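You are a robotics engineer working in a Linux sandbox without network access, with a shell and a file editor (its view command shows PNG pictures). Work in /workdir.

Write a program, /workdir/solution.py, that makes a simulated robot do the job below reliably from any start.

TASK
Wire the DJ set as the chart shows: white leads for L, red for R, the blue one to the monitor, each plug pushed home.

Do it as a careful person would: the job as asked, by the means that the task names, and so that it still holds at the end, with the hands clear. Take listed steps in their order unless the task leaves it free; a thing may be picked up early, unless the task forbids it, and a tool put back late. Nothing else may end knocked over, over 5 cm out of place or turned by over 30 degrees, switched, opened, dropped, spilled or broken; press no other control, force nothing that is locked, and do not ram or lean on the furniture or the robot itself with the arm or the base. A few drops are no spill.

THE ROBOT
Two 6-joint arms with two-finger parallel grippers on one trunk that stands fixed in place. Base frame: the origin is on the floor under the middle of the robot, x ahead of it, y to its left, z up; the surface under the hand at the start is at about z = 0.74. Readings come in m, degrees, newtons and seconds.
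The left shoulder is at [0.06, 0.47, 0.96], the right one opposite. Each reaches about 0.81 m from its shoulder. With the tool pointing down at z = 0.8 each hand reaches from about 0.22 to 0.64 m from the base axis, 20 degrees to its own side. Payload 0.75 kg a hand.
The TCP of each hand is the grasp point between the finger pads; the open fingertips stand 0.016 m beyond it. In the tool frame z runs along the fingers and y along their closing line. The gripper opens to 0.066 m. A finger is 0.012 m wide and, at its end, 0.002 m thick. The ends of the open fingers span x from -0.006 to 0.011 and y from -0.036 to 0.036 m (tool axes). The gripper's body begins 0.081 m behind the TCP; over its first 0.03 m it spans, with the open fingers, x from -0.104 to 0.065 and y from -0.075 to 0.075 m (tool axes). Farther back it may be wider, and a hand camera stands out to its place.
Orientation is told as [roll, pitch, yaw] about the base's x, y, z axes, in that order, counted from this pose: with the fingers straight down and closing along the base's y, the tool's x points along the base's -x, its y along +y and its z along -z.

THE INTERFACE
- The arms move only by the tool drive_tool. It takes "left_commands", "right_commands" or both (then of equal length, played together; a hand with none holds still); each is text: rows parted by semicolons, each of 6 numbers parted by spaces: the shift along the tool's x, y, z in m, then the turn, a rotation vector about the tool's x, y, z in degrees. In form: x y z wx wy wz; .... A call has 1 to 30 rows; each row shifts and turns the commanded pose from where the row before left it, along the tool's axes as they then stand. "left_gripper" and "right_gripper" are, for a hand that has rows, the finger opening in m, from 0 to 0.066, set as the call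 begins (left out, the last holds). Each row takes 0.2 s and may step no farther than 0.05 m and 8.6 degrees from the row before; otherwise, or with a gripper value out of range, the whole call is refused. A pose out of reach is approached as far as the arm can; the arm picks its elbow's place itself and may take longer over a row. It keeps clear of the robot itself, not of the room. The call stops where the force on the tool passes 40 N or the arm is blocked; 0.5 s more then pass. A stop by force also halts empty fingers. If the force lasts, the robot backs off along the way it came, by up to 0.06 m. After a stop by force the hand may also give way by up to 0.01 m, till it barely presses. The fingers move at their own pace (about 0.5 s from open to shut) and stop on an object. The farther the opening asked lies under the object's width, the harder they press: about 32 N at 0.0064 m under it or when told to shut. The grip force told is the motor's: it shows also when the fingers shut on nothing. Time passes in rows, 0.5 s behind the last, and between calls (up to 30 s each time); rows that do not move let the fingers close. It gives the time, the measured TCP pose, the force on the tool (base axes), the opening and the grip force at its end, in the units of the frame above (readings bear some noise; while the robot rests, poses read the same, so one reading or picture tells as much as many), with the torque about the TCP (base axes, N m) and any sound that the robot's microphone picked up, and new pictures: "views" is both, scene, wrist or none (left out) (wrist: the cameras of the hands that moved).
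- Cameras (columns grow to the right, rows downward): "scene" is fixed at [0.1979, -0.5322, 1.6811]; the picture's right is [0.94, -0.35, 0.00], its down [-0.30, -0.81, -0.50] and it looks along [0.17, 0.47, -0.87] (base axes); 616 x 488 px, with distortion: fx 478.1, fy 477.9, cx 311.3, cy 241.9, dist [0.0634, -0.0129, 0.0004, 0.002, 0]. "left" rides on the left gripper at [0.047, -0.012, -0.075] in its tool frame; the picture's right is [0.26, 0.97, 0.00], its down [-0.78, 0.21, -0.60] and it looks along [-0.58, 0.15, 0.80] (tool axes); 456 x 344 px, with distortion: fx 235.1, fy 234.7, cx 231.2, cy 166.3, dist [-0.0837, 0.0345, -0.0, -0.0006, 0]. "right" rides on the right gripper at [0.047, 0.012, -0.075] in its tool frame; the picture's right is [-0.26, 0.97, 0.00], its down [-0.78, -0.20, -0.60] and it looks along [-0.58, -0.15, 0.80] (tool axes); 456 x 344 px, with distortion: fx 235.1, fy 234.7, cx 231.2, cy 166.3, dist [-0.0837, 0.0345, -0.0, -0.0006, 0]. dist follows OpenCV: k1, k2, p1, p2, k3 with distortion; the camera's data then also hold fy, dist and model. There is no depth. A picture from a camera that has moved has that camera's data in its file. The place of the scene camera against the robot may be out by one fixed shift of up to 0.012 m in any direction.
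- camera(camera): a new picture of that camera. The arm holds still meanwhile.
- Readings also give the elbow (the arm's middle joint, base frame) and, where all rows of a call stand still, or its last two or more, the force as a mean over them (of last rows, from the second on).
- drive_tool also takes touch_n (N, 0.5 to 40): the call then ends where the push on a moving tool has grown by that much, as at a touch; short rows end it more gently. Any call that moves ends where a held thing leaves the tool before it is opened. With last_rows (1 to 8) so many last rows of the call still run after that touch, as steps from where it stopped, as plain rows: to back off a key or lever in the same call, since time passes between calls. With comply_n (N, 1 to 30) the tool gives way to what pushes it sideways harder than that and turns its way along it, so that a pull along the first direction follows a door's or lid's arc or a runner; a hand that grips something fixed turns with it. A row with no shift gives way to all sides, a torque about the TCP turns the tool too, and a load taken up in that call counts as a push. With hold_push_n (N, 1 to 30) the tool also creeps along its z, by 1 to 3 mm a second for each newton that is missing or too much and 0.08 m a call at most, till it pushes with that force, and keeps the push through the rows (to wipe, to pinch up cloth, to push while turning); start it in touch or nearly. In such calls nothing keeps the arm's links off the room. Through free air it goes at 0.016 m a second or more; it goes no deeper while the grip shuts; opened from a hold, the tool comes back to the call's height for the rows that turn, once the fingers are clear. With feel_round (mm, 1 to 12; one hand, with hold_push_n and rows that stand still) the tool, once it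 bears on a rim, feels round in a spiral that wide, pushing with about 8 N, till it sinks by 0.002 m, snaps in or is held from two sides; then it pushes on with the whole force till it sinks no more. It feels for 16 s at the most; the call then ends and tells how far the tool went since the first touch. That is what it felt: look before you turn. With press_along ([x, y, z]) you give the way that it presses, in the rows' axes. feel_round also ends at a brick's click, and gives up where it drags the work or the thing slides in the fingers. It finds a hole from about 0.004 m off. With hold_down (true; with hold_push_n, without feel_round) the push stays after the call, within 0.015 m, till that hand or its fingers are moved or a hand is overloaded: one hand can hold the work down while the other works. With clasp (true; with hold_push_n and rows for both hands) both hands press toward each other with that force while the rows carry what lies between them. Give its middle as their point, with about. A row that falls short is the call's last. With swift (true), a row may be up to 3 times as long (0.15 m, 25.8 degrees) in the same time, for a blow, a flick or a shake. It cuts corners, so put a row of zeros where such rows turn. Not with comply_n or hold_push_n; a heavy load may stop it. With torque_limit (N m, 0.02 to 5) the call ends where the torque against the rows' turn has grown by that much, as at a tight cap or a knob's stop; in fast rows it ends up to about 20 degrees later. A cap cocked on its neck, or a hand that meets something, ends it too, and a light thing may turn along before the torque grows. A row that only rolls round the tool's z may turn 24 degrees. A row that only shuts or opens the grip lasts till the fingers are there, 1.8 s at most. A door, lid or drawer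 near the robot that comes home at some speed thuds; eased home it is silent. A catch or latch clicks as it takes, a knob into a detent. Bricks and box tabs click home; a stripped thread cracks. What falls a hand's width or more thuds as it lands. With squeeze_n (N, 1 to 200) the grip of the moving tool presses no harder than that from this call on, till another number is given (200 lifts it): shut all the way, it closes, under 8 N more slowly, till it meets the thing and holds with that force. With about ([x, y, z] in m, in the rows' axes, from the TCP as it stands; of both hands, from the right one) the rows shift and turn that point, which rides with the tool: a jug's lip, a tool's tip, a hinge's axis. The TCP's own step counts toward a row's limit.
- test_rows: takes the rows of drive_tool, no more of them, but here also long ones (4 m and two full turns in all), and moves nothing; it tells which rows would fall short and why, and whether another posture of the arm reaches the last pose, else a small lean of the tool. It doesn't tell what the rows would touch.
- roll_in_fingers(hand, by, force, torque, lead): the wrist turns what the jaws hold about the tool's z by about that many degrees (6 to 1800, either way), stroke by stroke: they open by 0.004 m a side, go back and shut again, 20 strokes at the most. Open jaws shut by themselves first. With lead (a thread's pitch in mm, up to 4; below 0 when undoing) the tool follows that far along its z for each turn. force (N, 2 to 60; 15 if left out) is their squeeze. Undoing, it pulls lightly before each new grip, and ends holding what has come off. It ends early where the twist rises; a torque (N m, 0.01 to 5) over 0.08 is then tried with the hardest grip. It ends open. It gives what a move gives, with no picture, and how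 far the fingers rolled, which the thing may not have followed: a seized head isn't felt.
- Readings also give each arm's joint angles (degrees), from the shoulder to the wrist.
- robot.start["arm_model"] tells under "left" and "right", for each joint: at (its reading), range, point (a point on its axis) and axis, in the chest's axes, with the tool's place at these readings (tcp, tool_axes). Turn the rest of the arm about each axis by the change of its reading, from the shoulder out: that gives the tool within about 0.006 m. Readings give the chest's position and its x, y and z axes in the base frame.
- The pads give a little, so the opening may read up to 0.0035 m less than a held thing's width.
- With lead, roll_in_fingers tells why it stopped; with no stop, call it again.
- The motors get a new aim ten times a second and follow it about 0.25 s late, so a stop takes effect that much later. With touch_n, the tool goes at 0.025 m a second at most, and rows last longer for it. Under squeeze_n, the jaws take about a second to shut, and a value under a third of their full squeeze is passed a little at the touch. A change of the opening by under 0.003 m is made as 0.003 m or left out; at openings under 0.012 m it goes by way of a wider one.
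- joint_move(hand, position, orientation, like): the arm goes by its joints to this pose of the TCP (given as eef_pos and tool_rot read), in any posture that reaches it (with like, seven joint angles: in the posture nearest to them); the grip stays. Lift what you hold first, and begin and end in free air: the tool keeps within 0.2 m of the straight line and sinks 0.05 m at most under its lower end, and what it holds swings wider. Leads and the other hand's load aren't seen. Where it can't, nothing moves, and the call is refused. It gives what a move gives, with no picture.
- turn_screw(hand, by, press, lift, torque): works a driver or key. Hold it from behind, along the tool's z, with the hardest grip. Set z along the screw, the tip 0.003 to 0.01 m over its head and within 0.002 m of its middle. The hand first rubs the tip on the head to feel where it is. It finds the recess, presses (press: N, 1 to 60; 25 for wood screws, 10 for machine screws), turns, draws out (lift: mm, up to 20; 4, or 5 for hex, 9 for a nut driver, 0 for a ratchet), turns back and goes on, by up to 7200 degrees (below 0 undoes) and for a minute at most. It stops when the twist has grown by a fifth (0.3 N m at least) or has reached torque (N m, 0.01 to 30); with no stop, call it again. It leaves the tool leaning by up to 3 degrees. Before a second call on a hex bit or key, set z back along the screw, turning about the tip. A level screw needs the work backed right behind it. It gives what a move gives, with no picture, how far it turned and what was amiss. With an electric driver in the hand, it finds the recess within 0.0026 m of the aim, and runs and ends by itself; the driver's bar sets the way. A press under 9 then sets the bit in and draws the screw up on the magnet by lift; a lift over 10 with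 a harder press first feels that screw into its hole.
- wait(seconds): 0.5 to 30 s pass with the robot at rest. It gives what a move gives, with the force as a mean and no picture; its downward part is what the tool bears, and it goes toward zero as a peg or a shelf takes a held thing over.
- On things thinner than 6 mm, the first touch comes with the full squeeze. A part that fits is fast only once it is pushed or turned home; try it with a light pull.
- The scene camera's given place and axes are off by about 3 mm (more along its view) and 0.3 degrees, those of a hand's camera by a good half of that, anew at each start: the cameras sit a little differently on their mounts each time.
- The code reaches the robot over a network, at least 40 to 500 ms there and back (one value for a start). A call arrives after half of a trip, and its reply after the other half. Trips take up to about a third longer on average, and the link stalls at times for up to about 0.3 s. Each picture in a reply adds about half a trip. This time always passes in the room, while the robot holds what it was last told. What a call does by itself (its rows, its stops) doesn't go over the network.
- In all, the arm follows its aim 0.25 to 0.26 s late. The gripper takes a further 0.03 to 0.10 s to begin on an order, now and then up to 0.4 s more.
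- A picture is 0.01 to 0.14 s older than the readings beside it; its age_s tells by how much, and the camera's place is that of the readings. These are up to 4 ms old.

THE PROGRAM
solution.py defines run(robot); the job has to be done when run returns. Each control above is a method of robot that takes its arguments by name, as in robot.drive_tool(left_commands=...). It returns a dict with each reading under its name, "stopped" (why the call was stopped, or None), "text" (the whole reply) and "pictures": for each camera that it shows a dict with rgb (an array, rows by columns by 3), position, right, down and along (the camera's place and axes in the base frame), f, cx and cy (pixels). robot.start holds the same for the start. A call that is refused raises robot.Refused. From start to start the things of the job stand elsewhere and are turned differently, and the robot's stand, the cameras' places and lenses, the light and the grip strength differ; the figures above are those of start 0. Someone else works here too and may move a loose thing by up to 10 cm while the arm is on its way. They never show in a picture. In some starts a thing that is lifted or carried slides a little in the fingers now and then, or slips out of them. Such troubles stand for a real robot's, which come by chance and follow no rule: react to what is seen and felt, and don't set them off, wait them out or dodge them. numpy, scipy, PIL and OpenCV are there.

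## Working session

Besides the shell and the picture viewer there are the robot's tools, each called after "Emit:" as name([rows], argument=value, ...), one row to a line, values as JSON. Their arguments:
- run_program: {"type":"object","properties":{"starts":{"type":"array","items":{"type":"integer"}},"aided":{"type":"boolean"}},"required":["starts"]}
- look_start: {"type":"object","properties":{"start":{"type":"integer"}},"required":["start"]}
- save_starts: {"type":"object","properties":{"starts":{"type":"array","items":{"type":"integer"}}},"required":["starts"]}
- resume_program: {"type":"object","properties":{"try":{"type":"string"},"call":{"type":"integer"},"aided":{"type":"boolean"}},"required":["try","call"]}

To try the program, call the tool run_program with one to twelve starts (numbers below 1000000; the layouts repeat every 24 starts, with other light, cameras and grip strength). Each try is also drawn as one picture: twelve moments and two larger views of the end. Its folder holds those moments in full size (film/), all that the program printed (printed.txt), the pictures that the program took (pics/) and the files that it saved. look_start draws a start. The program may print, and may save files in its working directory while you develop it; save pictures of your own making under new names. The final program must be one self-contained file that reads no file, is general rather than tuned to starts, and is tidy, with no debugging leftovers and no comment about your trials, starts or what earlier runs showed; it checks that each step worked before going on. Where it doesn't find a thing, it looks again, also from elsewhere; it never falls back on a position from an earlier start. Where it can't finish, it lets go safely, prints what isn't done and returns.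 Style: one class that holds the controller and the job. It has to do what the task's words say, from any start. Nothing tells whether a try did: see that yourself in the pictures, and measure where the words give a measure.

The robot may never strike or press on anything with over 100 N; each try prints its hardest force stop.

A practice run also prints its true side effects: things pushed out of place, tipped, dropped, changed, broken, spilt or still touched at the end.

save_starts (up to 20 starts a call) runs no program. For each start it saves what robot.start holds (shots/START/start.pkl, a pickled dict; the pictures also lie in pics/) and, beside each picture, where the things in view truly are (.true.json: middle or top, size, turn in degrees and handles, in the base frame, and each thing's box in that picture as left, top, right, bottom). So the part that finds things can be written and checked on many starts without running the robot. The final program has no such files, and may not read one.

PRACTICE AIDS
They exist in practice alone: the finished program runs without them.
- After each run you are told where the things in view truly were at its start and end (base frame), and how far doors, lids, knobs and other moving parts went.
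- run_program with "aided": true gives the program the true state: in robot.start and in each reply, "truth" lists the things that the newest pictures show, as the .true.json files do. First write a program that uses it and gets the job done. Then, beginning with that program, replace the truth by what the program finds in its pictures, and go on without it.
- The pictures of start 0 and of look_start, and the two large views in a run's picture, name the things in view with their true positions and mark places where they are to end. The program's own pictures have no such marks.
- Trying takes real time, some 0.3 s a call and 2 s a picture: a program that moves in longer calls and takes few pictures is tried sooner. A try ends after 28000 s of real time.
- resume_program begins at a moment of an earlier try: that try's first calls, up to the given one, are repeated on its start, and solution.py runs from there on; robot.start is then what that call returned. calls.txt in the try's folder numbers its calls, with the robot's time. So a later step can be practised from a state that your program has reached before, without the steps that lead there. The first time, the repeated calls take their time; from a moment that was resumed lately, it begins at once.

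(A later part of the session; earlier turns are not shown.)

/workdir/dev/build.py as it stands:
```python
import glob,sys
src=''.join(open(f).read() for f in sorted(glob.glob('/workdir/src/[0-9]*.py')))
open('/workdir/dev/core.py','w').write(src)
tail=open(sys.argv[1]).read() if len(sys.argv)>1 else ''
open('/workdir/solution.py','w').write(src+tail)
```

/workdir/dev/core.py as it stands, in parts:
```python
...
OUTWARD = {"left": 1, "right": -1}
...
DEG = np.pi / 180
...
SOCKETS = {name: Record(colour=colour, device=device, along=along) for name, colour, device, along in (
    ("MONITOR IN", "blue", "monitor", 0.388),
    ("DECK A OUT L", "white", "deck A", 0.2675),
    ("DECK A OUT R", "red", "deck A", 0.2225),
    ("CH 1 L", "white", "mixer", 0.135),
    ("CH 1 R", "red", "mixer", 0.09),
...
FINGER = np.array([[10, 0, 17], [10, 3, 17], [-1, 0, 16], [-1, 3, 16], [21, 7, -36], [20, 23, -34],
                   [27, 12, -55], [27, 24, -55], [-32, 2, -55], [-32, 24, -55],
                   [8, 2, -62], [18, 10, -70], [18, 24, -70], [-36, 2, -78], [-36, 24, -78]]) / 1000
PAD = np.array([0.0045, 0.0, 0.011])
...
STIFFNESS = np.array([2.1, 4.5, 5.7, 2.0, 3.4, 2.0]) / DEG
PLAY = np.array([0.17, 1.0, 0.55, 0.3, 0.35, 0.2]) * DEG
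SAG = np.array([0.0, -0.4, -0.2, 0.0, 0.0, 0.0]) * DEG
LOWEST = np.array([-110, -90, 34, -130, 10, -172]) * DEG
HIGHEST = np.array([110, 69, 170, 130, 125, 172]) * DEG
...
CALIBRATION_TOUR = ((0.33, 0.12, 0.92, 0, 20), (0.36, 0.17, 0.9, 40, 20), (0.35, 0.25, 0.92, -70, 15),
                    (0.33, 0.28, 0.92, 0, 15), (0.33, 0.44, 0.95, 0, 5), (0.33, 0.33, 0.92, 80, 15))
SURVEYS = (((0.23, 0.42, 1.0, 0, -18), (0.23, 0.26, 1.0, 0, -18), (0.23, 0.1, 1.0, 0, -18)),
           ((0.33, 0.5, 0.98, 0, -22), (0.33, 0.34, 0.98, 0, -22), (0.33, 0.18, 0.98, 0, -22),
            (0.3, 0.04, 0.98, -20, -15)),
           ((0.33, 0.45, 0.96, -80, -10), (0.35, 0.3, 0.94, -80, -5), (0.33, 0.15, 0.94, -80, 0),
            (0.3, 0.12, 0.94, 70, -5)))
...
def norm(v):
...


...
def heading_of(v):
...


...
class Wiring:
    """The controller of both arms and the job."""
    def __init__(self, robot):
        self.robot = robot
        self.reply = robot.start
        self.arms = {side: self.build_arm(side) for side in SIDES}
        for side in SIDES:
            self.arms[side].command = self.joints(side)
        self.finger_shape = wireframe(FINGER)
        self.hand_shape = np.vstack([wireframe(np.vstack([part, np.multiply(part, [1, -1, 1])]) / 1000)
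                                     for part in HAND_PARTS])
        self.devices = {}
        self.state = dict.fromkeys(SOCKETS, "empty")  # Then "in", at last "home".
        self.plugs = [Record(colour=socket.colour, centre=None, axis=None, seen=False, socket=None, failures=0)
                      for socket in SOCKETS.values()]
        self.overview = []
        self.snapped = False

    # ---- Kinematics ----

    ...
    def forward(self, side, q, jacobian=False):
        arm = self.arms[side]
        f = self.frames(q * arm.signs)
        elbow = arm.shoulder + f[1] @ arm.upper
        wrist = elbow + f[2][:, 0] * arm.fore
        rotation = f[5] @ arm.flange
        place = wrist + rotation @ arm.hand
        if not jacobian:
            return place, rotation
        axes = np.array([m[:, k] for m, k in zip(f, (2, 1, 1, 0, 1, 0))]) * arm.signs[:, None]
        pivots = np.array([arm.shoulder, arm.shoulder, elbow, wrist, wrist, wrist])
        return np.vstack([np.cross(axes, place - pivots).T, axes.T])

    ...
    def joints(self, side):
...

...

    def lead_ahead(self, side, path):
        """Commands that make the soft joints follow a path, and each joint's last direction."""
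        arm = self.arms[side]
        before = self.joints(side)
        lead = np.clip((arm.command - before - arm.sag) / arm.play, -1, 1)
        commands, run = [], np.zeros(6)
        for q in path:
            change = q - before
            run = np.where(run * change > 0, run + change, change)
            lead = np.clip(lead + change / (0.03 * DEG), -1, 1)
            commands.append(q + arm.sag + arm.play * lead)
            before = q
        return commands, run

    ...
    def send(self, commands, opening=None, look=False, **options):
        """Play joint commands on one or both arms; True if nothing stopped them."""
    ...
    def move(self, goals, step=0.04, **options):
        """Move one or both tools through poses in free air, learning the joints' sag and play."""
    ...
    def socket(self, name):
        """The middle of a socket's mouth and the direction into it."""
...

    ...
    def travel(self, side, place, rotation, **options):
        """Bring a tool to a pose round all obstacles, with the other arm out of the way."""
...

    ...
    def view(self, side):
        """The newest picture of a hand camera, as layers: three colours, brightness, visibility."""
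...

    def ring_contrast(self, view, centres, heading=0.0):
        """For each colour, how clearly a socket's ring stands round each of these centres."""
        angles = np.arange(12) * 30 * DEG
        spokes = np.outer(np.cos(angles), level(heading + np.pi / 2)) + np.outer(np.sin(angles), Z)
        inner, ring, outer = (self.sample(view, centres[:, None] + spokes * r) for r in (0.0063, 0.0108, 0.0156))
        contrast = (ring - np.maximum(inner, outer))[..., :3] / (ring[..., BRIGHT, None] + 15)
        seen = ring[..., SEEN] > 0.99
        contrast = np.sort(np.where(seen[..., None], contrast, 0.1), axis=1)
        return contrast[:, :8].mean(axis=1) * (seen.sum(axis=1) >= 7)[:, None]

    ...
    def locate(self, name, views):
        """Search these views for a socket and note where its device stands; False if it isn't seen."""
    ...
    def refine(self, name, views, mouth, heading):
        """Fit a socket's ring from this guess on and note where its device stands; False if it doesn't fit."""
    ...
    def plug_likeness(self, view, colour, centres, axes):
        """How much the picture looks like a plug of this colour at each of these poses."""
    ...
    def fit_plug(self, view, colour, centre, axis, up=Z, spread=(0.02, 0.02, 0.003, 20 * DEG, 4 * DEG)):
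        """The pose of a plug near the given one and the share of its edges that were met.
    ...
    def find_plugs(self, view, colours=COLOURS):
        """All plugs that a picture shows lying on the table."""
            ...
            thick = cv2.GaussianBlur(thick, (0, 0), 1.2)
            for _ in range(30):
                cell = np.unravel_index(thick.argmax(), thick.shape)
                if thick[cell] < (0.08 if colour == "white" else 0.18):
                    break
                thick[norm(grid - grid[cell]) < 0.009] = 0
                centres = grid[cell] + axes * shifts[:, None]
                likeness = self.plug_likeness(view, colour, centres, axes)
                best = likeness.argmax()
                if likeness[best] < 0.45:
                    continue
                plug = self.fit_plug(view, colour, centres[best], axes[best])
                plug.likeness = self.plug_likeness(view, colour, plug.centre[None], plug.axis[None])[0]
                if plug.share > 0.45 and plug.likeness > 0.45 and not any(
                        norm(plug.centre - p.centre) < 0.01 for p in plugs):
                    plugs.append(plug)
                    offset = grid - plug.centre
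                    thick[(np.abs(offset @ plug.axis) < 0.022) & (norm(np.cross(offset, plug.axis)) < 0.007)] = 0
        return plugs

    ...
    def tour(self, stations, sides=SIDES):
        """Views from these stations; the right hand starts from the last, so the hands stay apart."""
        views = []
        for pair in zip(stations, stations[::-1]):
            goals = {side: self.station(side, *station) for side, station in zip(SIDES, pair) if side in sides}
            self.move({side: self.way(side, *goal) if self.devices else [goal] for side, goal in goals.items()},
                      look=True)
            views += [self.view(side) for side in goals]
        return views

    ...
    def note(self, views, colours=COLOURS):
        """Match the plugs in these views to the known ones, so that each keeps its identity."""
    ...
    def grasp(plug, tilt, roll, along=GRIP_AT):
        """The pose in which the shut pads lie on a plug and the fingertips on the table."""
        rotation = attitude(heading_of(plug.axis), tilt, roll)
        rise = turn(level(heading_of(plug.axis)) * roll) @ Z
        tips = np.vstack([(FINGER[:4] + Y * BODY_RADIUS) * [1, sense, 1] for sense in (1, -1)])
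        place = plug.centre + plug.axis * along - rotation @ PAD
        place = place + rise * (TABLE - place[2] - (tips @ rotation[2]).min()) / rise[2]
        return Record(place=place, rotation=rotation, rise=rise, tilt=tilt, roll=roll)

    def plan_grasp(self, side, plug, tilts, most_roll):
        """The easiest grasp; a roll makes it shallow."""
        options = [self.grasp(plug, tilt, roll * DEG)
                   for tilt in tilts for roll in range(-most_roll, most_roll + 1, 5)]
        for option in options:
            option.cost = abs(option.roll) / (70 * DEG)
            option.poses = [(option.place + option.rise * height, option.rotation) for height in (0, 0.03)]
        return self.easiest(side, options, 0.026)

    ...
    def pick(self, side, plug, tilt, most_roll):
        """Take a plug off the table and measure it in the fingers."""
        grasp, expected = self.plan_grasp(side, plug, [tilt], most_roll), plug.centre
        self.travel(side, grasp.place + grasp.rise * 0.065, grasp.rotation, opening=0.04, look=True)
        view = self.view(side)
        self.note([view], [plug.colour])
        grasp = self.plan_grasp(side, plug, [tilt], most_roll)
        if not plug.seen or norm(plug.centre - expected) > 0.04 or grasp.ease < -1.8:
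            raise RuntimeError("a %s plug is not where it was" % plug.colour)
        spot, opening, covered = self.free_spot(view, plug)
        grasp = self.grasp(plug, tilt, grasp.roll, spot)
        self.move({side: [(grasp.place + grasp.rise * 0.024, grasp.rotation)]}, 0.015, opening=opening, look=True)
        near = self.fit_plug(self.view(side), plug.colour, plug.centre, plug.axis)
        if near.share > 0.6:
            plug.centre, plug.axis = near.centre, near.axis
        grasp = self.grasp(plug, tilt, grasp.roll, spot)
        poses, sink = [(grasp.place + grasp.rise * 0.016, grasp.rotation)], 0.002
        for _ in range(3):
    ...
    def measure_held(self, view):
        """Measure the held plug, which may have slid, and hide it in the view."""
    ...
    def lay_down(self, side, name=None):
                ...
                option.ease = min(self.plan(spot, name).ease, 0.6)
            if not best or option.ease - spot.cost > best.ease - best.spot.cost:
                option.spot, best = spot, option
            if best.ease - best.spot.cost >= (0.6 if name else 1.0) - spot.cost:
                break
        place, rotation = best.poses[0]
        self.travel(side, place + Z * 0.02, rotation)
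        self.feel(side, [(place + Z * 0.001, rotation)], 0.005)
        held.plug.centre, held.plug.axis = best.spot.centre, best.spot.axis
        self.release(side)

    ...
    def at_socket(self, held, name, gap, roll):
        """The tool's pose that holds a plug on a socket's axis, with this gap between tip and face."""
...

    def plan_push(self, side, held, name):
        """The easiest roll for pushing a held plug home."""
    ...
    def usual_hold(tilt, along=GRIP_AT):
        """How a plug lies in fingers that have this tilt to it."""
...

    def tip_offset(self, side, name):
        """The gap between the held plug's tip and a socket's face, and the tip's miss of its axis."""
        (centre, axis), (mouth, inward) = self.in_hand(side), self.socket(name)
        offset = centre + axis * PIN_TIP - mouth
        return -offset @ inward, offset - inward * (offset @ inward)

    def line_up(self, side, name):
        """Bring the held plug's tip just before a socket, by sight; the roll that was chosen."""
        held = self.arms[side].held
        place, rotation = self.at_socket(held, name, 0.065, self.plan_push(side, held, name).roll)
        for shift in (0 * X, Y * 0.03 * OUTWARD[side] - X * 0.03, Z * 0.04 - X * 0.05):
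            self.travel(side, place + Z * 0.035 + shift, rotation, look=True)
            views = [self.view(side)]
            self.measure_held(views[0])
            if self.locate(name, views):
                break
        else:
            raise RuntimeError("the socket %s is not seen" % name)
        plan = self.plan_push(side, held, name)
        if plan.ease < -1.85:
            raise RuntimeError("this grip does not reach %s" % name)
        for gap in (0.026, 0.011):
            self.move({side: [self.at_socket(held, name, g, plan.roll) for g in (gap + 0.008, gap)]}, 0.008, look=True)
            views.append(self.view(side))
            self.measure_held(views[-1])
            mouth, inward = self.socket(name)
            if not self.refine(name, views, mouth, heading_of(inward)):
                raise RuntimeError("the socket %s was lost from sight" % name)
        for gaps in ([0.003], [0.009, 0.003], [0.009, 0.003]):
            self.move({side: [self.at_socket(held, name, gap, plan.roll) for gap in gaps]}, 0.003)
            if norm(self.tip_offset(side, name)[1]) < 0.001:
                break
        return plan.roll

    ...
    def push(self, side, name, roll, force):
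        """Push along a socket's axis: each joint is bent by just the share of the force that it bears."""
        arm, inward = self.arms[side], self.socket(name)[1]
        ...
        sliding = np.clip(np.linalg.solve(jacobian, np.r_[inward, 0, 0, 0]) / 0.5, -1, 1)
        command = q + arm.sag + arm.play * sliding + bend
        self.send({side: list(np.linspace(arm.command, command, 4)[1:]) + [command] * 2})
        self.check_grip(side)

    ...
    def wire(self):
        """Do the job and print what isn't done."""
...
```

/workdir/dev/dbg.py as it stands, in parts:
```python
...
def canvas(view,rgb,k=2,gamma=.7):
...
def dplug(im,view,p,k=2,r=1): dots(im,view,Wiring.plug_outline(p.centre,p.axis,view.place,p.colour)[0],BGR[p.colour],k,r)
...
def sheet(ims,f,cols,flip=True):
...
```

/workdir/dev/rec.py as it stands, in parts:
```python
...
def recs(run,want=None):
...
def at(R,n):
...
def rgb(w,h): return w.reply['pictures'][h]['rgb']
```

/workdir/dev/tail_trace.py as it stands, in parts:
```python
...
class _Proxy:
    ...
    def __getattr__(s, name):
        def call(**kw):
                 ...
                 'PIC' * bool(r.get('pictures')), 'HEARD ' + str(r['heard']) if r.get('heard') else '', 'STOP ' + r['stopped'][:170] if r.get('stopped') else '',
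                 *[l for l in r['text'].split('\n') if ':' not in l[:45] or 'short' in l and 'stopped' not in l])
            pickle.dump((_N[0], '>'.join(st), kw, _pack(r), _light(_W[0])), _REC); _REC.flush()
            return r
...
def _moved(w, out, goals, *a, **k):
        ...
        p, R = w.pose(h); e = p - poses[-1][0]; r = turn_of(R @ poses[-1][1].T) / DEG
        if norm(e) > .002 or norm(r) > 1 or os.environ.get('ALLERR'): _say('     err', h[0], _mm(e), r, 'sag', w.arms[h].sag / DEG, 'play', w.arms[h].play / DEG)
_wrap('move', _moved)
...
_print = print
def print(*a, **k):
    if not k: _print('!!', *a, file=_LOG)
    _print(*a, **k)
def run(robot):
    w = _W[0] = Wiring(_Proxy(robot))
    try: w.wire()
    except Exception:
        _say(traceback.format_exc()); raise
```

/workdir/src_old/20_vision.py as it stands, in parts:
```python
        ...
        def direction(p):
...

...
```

View /workdir/runs/012_start0/film.png

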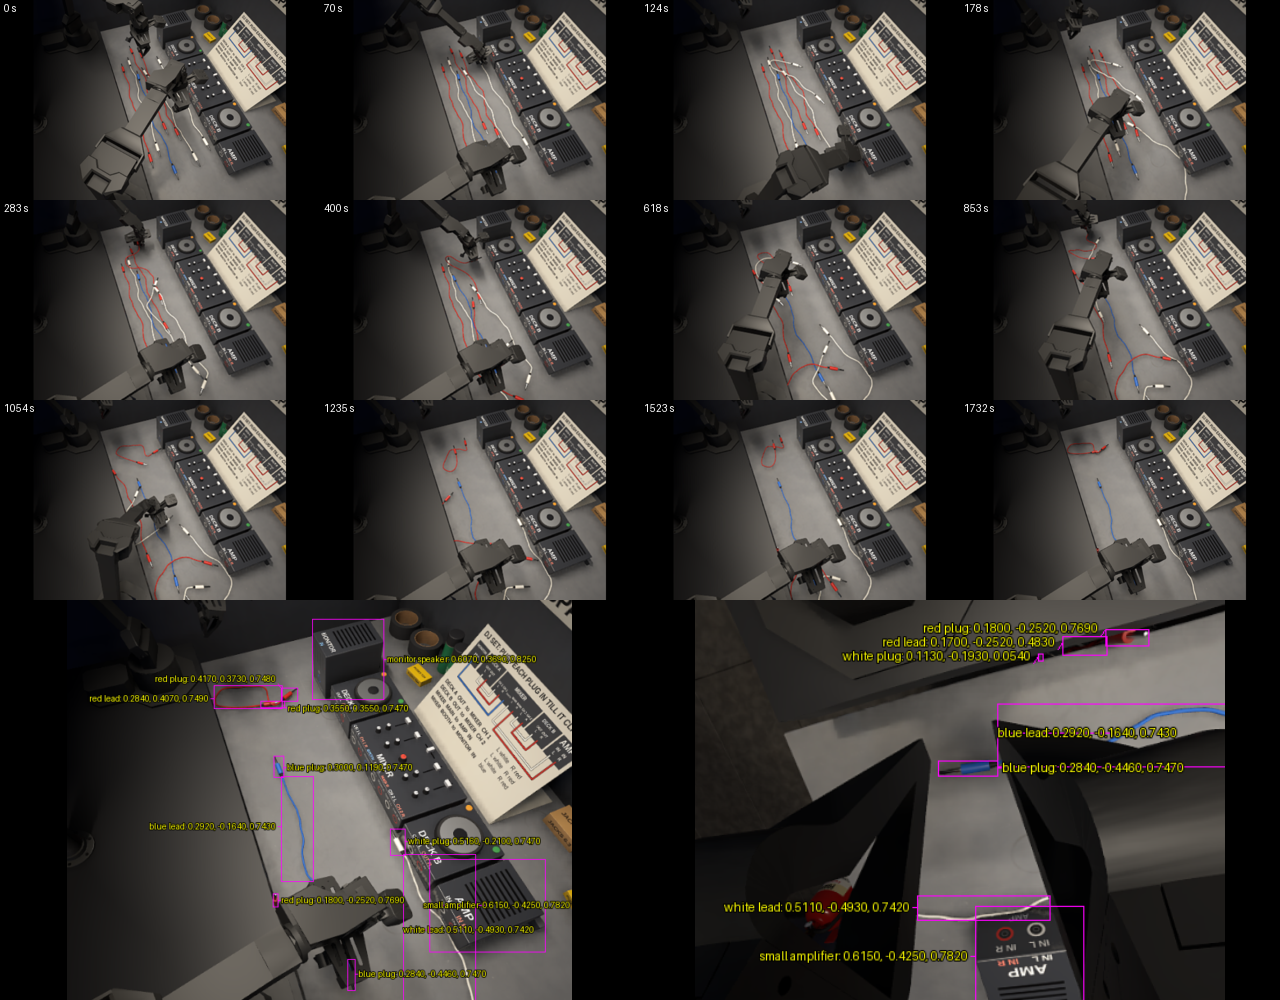

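```bash
cd /workdir; sed -n 392,420p runs/012_start0/log.txt | grep -v "  err" | cut -c1-200; cd dev; cat > a2.py <<'E'
from rec import *
R=recs('012_start0',lambda n,st,r: 208<=n<=218)
ims=[]
for n in sorted(R):
  if n and 'left' in R[n].r['pictures']:
    h='left';w=at(R,n); v=w.view(h)
    im=canvas(v,rgb(w,h),1)
    dplug(im,v,Record(colour='red',centre=np.array([.38,.3997,.7466]),axis=Y),1,0)
    ims.append(im); print(n)
sheet(ims,'a2.png',3)
E
OMP_NUM_THREADS=1 python3 a2.py | tail -36
```

```text
  held True [14.6 -0.3  4.3] tilt 24.7 yaw 0.4 tip [-27.2   0.   23.5] share 0.54
#207 t603.4 plug_in>line_up>travel>move l[390.1 267.9 823.7] F[ 4 -4 -3] o12.6 PIC  
  held True [14.3 -0.1  4.9] tilt 24.0 yaw 0.3 tip [-27.7   0.1  23.6] share 0.30
#208 t605.3 plug_in>line_up>travel>move l[371.1 236.5 867.4] F[-1  2 -4] o12.6 PIC  
  held True [14.2 -0.   5.3] tilt 24.0 yaw 0.3 tip [-27.8   0.3  24. ] share 0.72
!! Setback: the socket DECK A OUT L is not seen
#209 t608.5 let_go>lay_down>travel>move l[420.8 163.8 778. ] F[ 1 -2  1] o12.6   
#210 t610.4 let_go>lay_down>feel l[422.  163.5 759.6] F[-3  4  4] o12.6   
#211 t612.5 let_go>lay_down>release>grip l[422.1 163.4 759.6] F[-1  1  0] o25.9   
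#212 t614.5 let_go>lay_down>release>move l[410.8 164.8 805.4] F[ 5 -5 -3] o25.5   
  let go
#213 t617.7 survey>tour>move l[ 225.6  418.6 1005.4] F[ 5 -2  1] o25.5 r[ 226.4  -97.3 1007. ] F[-4 -6 -1] o25.5 PIC  
#214 t620.1 survey>tour>move l[ 227.9  261.8 1003.6] F[-4  4 -1] o25.5 r[ 226.6 -254.5 1002.9] F[4 4 2] o25.5 PIC  
#215 t622.6 survey>tour>move l[228.7 102.7 999.7] F[-3  6 -2] o25.5 r[ 227.  -412.5 1002.9] F[5 2 2] o25.5 PIC  
  NOTE b311,-388,-89 w410,160,0? r352,188,-15 w261,16,-66 r350,-440,-90? b300,119,94 w395,-323,44 r221,-302,-95 w341,-513,93 r186,243,99 w435,211,-43? r374,-9,-90 w359,177,104? r380,400,90
== CHOOSE DECK A OUT R left red [380.  399.7 746.6] ease 0.97 tilt 24 roll 0
#216 t629.6 pick>travel>move l[378.  395.4 825.6] F[ 2 -1  3] o39.6 PIC  
  NOTE r352,188,-15 r350,-440,-90? r221,-302,-95 r186,243,99 r374,-9,-90 r380,400,90
  spot [-5. 26.] False
#217 t631.5 pick>move l[379.2 396.5 785.1] F[ 2 -1  2] o25.5 PIC  
#218 t634.0 pick>feel l[381.2 395.1 759.7] F[-5  2  2] o25.5   
#219 t635.6 pick>grip l[382.4 394.7 759.5] F[-3  2  2] o0.0   
#220 t637.3 pick>grip l[383.1 393.8 759.3] F[-2  1  2] o25.9   
208
213
214
215
216
217
```

View /workdir/v/a2.png

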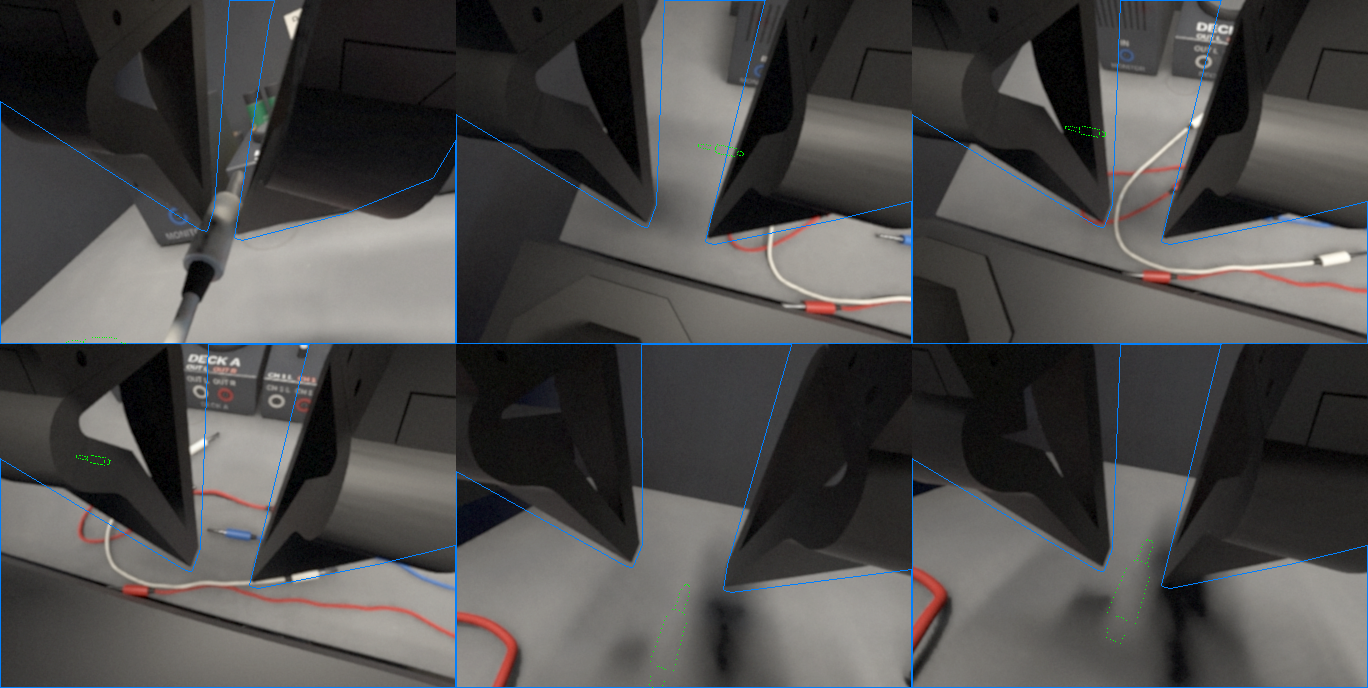

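```bash
cd /workdir/src; python3 - <<'E'
import re
def sub(f,a,b,n=1):
    s=open(f).read(); assert s.count(a)>=1,(f,a); open(f,'w').write(s.replace(a,b) if n==0 else s.replace(a,b,n))
sub('00_head.py','[-32, 2, -55], [-32, 24, -55],\n                   [8, 2, -62], [18, 10, -70], [18, 24, -70], [-36, 2, -78]','[-32, 5, -55], [-32, 24, -55],\n                   [8, 5, -62], [18, 10, -70], [18, 24, -70], [-36, 5, -78]')
sub('00_head.py','''PLAY = np.array([0.17, 1.0, 0.55, 0.3, 0.35, 0.2]) * DEG
SAG = np.array([0.0, -0.4, -0.2, 0.0, 0.0, 0.0]) * DEG
''','''PLAY = np.array([0.17, 0.95, 0.5, 0.25, 0.25, 0.22]) * DEG
SAG = np.array([0.0, -0.8, -0.2, 0.0, 0.0, 0.0]) * DEG
''')
sub('10_motion.py','''    def lead_ahead(self, side, path):
        """Commands that make the soft joints follow a path, and each joint's last direction."""
        arm = self.arms[side]
        before = self.joints(side)
        lead = np.clip((arm.command - before - arm.sag) / arm.play, -1, 1)
''','''    def slack(self, side, q):
        """The joints' sag and play in a posture; those of the shoulder grow with the reach."""
        arm, (place, rotation) = self.arms[side], self.forward(side, q)
        load = np.eye(6)[1] * (norm((place - rotation @ arm.hand - arm.shoulder)[:2]) - 0.35)
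        return arm.sag - 4.4 * DEG * load, arm.play + 1.85 * DEG * load

    def lead_ahead(self, side, path):
        """Commands that make the soft joints follow a path, and each joint's last direction."""
        before = self.joints(side)
        sag, play = self.slack(side, before)
        lead = np.clip((self.arms[side].command - before - sag) / play, -1, 1)
''')
sub('10_motion.py','''            commands.append(q + arm.sag + arm.play * lead)
''','''            sag, play = self.slack(side, q)
            commands.append(q + sag + play * lead)
''')
sub('10_motion.py','''            arm = self.arms[side]
            sense = np.sign(run) * (np.abs(run) > 0.25 * DEG)
            surprise = arm.command - self.joints(side) - arm.sag - arm.play * sense
            surprise = np.clip(surprise, -0.6 * DEG, 0.6 * DEG) * np.abs(sense)
            arm.sag += 0.5 * surprise
            arm.play = np.clip(arm.play + 0.2 * surprise * sense, 0.3 * PLAY, 2.5 * PLAY)
''','''            arm, q = self.arms[side], self.joints(side)
            (sag, play), sense = self.slack(side, q), np.sign(run) * (np.abs(run) > 0.25 * DEG)
            surprise = np.clip(arm.command - q - sag - play * sense, -0.6 * DEG, 0.6 * DEG) * np.abs(sense)
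            arm.sag += 0.35 * surprise
            arm.play = np.clip(arm.play + 0.2 * surprise * sense, 0.4 * PLAY, 2.5 * PLAY)
''')
sub('60_insert.py','''        command = q + arm.sag + arm.play * sliding + bend
''','''        sag, play = self.slack(side, q)
        command = q + sag + play * sliding + bend
''')
sub('60_insert.py','''        arm = self.arms[side]
        self.send({side: list(np.linspace(arm.command, self.joints(side) + arm.sag, 3)[1:])})
''','''        q = self.joints(side)
        self.send({side: list(np.linspace(self.arms[side].command, q + self.slack(side, q)[0], 3)[1:])})
''')
# both directions of a plug
sub('20_vision.py','''                best = likeness.argmax()
                if likeness[best] < 0.45:
                    continue
                plug = self.fit_plug(view, colour, centres[best], axes[best])
                plug.likeness = self.plug_likeness(view, colour, plug.centre[None], plug.axis[None])[0]
''','''                best = likeness.argmax()
                if likeness[best] < 0.45:
                    continue
                opposite = np.argmax(likeness * (axes @ axes[best] < -0.9))
                fits = [self.fit_plug(view, colour, centres[k], axes[k])
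                        for k in {best, opposite} if likeness[k] > likeness[best] - 0.25]
                for fit in fits:
                    fit.likeness = self.plug_likeness(view, colour, fit.centre[None], fit.axis[None])[0]
                plug = max(fits, key=lambda fit: fit.share + fit.likeness)
''')
sub('40_track.py','''                      look=True)
''','''                      opening=0.066, look=True)
''')
sub('40_track.py','''        self.overview = []
        for stations in SURVEYS:
            self.overview += self.tour(stations)
''','''        self.overview = []
        for stations in SURVEYS:
            self.overview += self.tour(stations)
''')
sub('50_pick.py','''        return Record(place=place, rotation=rotation, rise=rise, tilt=tilt, roll=roll)
''','''        return Record(place=place, rotation=rotation, rise=rise, tilt=tilt, roll=roll,
                      hover=place + rise * 0.065 - plug.axis * 0.02)
''')
sub('50_pick.py','''            option.poses = [(option.place + option.rise * height, option.rotation) for height in (0, 0.03)]
''','''            option.poses = [(place, option.rotation)
                            for place in (option.place, option.place + option.rise * 0.03, option.hover)]
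''')
sub('50_pick.py','''        grasp, expected = self.plan_grasp(side, plug, [tilt], most_roll), plug.centre
        self.travel(side, grasp.place + grasp.rise * 0.065, grasp.rotation, opening=0.04, look=True)
        view = self.view(side)
        self.note([view], [plug.colour])
        grasp = self.plan_grasp(side, plug, [tilt], most_roll)
        if not plug.seen or norm(plug.centre - expected) > 0.04 or grasp.ease < -1.8:
            raise RuntimeError("a %s plug is not where it was" % plug.colour)
''','''        grasp, expected = self.plan_grasp(side, plug, [tilt], most_roll), Record(**vars(plug))
        self.travel(side, grasp.hover, grasp.rotation, opening=0.04, look=True)
        view, plug.seen = self.view(side), False
        self.note([view], [plug.colour])
        grasp = self.plan_grasp(side, plug, [tilt], most_roll)
        if (not plug.seen or norm(plug.centre - expected.centre) > 0.03 or plug.axis @ expected.axis < 0.8
                or grasp.ease < -1.8):
            raise RuntimeError("a %s plug is not where it was" % plug.colour)
''')
sub('50_pick.py','''        held.plug.centre, held.plug.axis = best.spot.centre, best.spot.axis
''','''        held.plug.centre, held.plug.axis, held.plug.seen = best.spot.centre, best.spot.axis, False
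''')
sub('60_insert.py',open('60_insert.py').read().split('    def line_up')[1].split('        for gaps in ([0.003]')[0],'''(self, side, name):
        """Bring the held plug's tip just before a socket, by sight; the roll that was chosen.

        The first looks are from a little aside, so that the ring shows between the fingers.
        """
        held = self.arms[side].held
        place, rotation = self.at_socket(held, name, 0.07, self.plan_push(side, held, name).roll)
        self.travel(side, place + rotation @ Y * -0.011 * OUTWARD[side], rotation, look=True)
        views = [self.view(side)]
        self.measure_held(views[0])
        if not self.locate(name, views):
            self.devices[SOCKETS[name].device].missing = name
            raise RuntimeError("the socket %s is not seen" % name)
        plan = self.plan_push(side, held, name)
        if plan.ease < -1.85:
            raise RuntimeError("this grip does not reach %s" % name)
        for gap, aside in ((0.03, 0.007), (0.011, 0.0)):
            place, rotation = self.at_socket(held, name, gap, plan.roll)
            place = place + rotation @ (X * 0.7 - Y * OUTWARD[side]) * aside * 0 + self.aside(side, held, rotation) * aside
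            self.move({side: [(place - self.socket(name)[1] * 0.008, rotation), (place, rotation)]}, 0.008, look=True)
            views.append(self.view(side))
            self.measure_held(views[-1])
            mouth, inward = self.socket(name)
            if not self.refine(name, views, mouth, heading_of(inward)):
                raise RuntimeError("the socket %s was lost from sight" % name)
''')
sub('60_insert.py','''place + rotation @ (X * 0.7 - Y * OUTWARD[side]) * aside * 0 + self.aside(side, held, rotation) * aside''','''place + rotation @ (np.cross(Y, held.axis) * 0.7 - Y * OUTWARD[side]) * aside''')
sub('30_calib.py','heading=0.0)\n        return residue','heading=0.0, missing=None)\n        return residue')
E
cd ../dev; python3 build.py; python3 -c "
from core import *
print(np.cross(Y,Wiring.usual_hold(.3).axis))"
cat > a2.py <<'E'
from rec import *
R=recs('012_start0',lambda n,st,r: n<=45)
for n,h in ((32,'right'),(34,'right'),(37,'right'),(41,'left')):
    w=at(R,n); v=w.view(h)
    for p in w.find_plugs(v,['white']):
        print(n,p.centre*1000,heading_of(p.axis)/DEG,p.share,p.likeness)
E
OMP_NUM_THREADS=1 python3 a2.py
```

```text
[ 0.29552021 -0.          0.95533649]
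32 [ 420.92 -369.46  746.48] -85.64120203710357 0.8035714285714286 0.89994
34 [ 420.26 -370.41  746.51] -89.48135500751103 0.5306122448979592 1.0739847
```

```bash
cd /workdir/src; python3 - <<'E'
def sub(f,a,b,n=1):
    s=open(f).read(); assert s.count(a)>=1,(f,a); open(f,'w').write(s.replace(a,b,n))
sub('40_track.py','''        self.overview = []
        for stations in SURVEYS:
''','''        for device in self.devices.values():
            if device.missing:
                self.locate(device.missing, self.tour(CALIBRATION_TOUR))
                device.missing = None
        self.overview = []
        for stations in SURVEYS:
''')
sub('../dev/tail_trace.py','''*[l for l in r['text'].split('\\n') if ':' not in l[:45] or 'short' in l and 'stopped' not in l])''','''*[l[:200] for l in r['text'].split('\\n') if (':' not in l[:45] or 'short' in l and 'stopped' not in l) and 'joints allow' not in l])''')
sub('../dev/tail_trace.py','''    _print(*a, **k)
def run(robot):
    w = _W[0] = Wiring(_Proxy(robot))
    try: w.wire()
''','''    _print(*a, **k)
    if a and a[0] == 'Setback:':
        _N.append(0)
        if len(_N) > _LIMIT: raise _Stop()
class _Stop(BaseException): pass
_LIMIT = 3
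def run(robot):
    w = _W[0] = Wiring(_Proxy(robot))
    try: w.wire()
    except _Stop: _print('stopped', sum(v == 'home' for v in w.state.values()), 'home')
''')
sub('../dev/tail_trace.py',"if norm(e) > .002 or norm(r) > 1 or","if norm(e) > .004 or norm(r) > 1.5 or")
E
cd ../dev; python3 build.py tail_trace.py
```

```text
(no output)
```

Emit:
run_program(starts=[0,1,2,5], aided=true)

```text
start 0: the program ran to its end; ended at 470 s after 146 calls; force stops 0; side effects: set red1 lead a is still touched; picture: runs/013_start0/film.png
truly, at the start (base frame, m): white lead middle [0.482, -0.047, 0.743]; white plug middle [0.465, 0.237, 0.747], turned 8.0 degrees; white plug middle [0.499, -0.33, 0.747], turned 8.0 degrees; red lead middle [0.387, 0.043, 0.743]; red plug middle [0.376, 0.326, 0.747], turned 33.0 degrees; red plug middle [0.389, -0.238, 0.747], turned 7.0 degrees; white lead middle [0.395, -0.094, 0.744]; white plug middle [0.355, 0.187, 0.747], turned 12.0 degrees; white plug middle [0.421, -0.378, 0.747], turned -176.0 degrees; red lead middle [0.335, 0.096, 0.743]; red plug middle [0.328, 0.38, 0.747], turned 176.0 degrees; red plug middle [0.342, -0.188, 0.747], turned 177.0 degrees; blue lead middle [0.307, -0.113, 0.743]; blue plug middle [0.311, 0.172, 0.747], turned 0.0 degrees; blue plug middle [0.31, -0.396, 0.747], turned 178.0 degrees; white lead middle [0.282, 0.008, 0.743]
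truly, at the end (base frame, m): white lead middle [0.316, -0.223, 0.754]; white plug middle [0.448, -0.011, 0.747], turned 145.0 degrees; white plug middle [0.336, -0.261, 0.748], turned 101.0 degrees; red lead middle [0.358, 0.173, 0.753]; red plug middle [0.486, 0.203, 0.779], turned -107.0 degrees; red plug middle [0.39, -0.058, 0.747], turned -164.0 degrees; white lead middle [0.375, -0.22, 0.772]; white plug middle [0.483, -0.111, 0.747], turned 89.0 degrees; white plug middle [0.518, -0.257, 0.785], turned -90.0 degrees; red lead middle [0.334, 0.083, 0.743]; red plug middle [0.329, 0.367, 0.747], turned 150.0 degrees; red plug middle [0.369, -0.199, 0.747], turned -170.0 degrees; blue lead middle [0.306, -0.113, 0.743]; blue plug middle [0.31, 0.172, 0.747], turned -3.0 degrees; blue plug middle [0.31, -0.397, 0.747], turned -178.0 degrees; white lead middle [0.283, 0.008, 0.743]
Setback: this grip does not reach DECK B OUT L
Setback: this grip does not reach CH 2 L
Setback: stopped in row 5 (left hand): the arm was blocked; the commanded pose is now the measured one
stopped 1 home

start 1: the program ran to its end; ended at 230 s after 73 calls; force stops 0; side effects: set red1 lead a is still touched; picture: runs/013_start1/film.png
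truly, at the start (base frame, m): white lead middle [0.545, 0.084, 0.743]; white plug middle [0.545, 0.368, 0.747], turned 4.0 degrees; white plug middle [0.545, -0.2, 0.747], turned 5.0 degrees; red lead middle [0.495, 0.135, 0.743]; red plug middle [0.511, 0.419, 0.747], turned 169.0 degrees; red plug middle [0.48, -0.148, 0.747], turned 0.0 degrees; white lead middle [0.417, 0.005, 0.744]; white plug middle [0.416, 0.288, 0.747], turned 178.0 degrees; white plug middle [0.404, -0.278, 0.747], turned -5.0 degrees; red lead middle [0.419, 0.139, 0.745]; red plug middle [0.442, 0.417, 0.747], turned -174.0 degrees; red plug middle [0.323, -0.125, 0.747], turned -28.0 degrees; blue lead middle [0.402, -0.027, 0.743]; blue plug middle [0.368, 0.255, 0.747], turned 1.0 degrees; blue plug middle [0.442, -0.306, 0.747], turned 180.0 degrees; white lead middle [0.288, 0.221, 0.745]
truly, at the end (base frame, m): white lead middle [0.423, 0.328, 0.745]; white plug middle [0.455, 0.575, 0.747], turned 147.0 degrees; white plug middle [0.55, 0.088, 0.747], turned 34.0 degrees; red lead middle [0.441, 0.415, 0.833]; red plug middle [0.448, 0.663, 0.953], turned 163.0 degrees; red plug middle [0.474, 0.154, 0.747], turned 8.0 degrees; white lead middle [0.416, 0.005, 0.744]; white plug middle [0.401, 0.287, 0.748], turned 174.0 degrees; white plug middle [0.404, -0.278, 0.747], turned -5.0 degrees; red lead middle [0.418, 0.139, 0.745]; red plug middle [0.443, 0.417, 0.747], turned -175.0 degrees; red plug middle [0.323, -0.126, 0.747], turned -25.0 degrees; blue lead middle [0.402, -0.027, 0.743]; blue plug middle [0.368, 0.255, 0.747], turned 1.0 degrees; blue plug middle [0.442, -0.306, 0.747], turned 179.0 degrees; white lead middle [0.288, 0.221, 0.745]
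Setback: a plug slipped out of the right hand
Setback: the other end of a white lead was not made out
Setback: the other end of a red lead was not made out
stopped 0 home

start 2: the program ran to its end; ended at 499 s after 184 calls; force stops 1, the hardest at 40 N; side effects: none; picture: runs/013_start2/film.png
truly, at the start (base frame, m): white lead middle [0.439, -0.157, 0.744]; white plug middle [0.495, 0.118, 0.747], turned -17.0 degrees; white plug middle [0.436, -0.438, 0.747], turned -178.0 degrees; red lead middle [0.462, -0.001, 0.743]; red plug middle [0.439, 0.281, 0.747], turned 178.0 degrees; red plug middle [0.478, -0.283, 0.747], turned -4.0 degrees; white lead middle [0.37, -0.062, 0.744]; white plug middle [0.371, 0.219, 0.747], turned 174.0 degrees; white plug middle [0.374, -0.346, 0.747], turned -1.0 degrees; red lead middle [0.377, 0.098, 0.743]; red plug middle [0.414, 0.377, 0.747], turned 169.0 degrees; red plug middle [0.348, -0.182, 0.747], turned 177.0 degrees; blue lead middle [0.328, -0.072, 0.744]; blue plug middle [0.397, 0.199, 0.752], turned -14.0 degrees; blue plug middle [0.319, -0.354, 0.747], turned 178.0 degrees; white lead middle [0.288, 0.053, 0.743]
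truly, at the end (base frame, m): white lead middle [0.397, -0.279, 0.764]; white plug middle [0.398, -0.518, 0.748], turned 32.0 degrees; white plug middle [0.428, -0.033, 0.747], turned -23.0 degrees; red lead middle [0.415, -0.279, 0.775]; red plug middle [0.517, -0.164, 0.785], turned -90.0 degrees; red plug middle [0.514, -0.289, 0.785], turned 92.0 degrees; white lead middle [0.389, 0.004, 0.753]; white plug middle [0.334, 0.251, 0.747], turned 8.0 degrees; white plug middle [0.331, -0.25, 0.747], turned 155.0 degrees; red lead middle [0.374, 0.169, 0.765]; red plug middle [0.517, 0.194, 0.785], turned -89.0 degrees; red plug middle [0.506, 0.061, 0.785], turned -81.0 degrees; blue lead middle [0.318, -0.072, 0.743]; blue plug middle [0.322, 0.211, 0.747], turned 171.0 degrees; blue plug middle [0.307, -0.355, 0.747], turned -180.0 degrees; white lead middle [0.288, 0.053, 0.743]
Setback: the socket DECK B OUT L is not seen
Setback: the other end of a white lead was not made out
Setback: a white plug is not where it was
stopped 2 home

start 5: the program ran to its end; ended at 202 s after 61 calls; force stops 1, the hardest at 40 N; side effects: set red3 lead a is still touched; picture: runs/013_start5/film.png
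truly, at the start (base frame, m): white lead middle [0.459, 0.036, 0.743]; white plug middle [0.469, 0.319, 0.747], turned -4.0 degrees; white plug middle [0.463, -0.248, 0.747], turned 8.0 degrees; red lead middle [0.415, 0.101, 0.743]; red plug middle [0.411, 0.382, 0.747], turned 14.0 degrees; red plug middle [0.417, -0.18, 0.747], turned 4.0 degrees; white lead middle [0.38, -0.007, 0.743]; white plug middle [0.364, 0.271, 0.747], turned 4.0 degrees; white plug middle [0.391, -0.29, 0.747], turned 2.0 degrees; red lead middle [0.401, 0.145, 0.745]; red plug middle [0.459, 0.416, 0.747], turned -178.0 degrees; red plug middle [0.337, -0.125, 0.747], turned -1.0 degrees; blue lead middle [0.316, 0.147, 0.743]; blue plug middle [0.319, 0.432, 0.747], turned 5.0 degrees; blue plug middle [0.31, -0.136, 0.747], turned 177.0 degrees; white lead middle [0.269, 0.152, 0.744]
truly, at the end (base frame, m): white lead middle [0.384, 0.116, 0.756]; white plug middle [0.38, 0.394, 0.747], turned -20.0 degrees; white plug middle [0.486, -0.121, 0.783], turned -107.0 degrees; red lead middle [0.415, 0.101, 0.743]; red plug middle [0.411, 0.382, 0.747], turned 12.0 degrees; red plug middle [0.417, -0.18, 0.747], turned 6.0 degrees; white lead middle [0.38, -0.006, 0.743]; white plug middle [0.363, 0.273, 0.747], turned 1.0 degrees; white plug middle [0.391, -0.29, 0.747], turned 4.0 degrees; red lead middle [0.372, 0.362, 0.836]; red plug middle [0.403, 0.609, 0.957], turned 162.0 degrees; red plug middle [0.335, 0.104, 0.747], turned -131.0 degrees; blue lead middle [0.307, 0.147, 0.743]; blue plug middle [0.319, 0.432, 0.747], turned 4.0 degrees; blue plug middle [0.292, -0.137, 0.747], turned -177.0 degrees; white lead middle [0.268, 0.152, 0.744]
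Setback: a plug slipped out of the right hand
Setback: stopped in row 17 (left hand): the force on the tool passed its limit at 40 N (the readings are from after the stop); the commanded pose is now the measured one
Setback: the other end of a red lead was not made out
stopped 0 home
```

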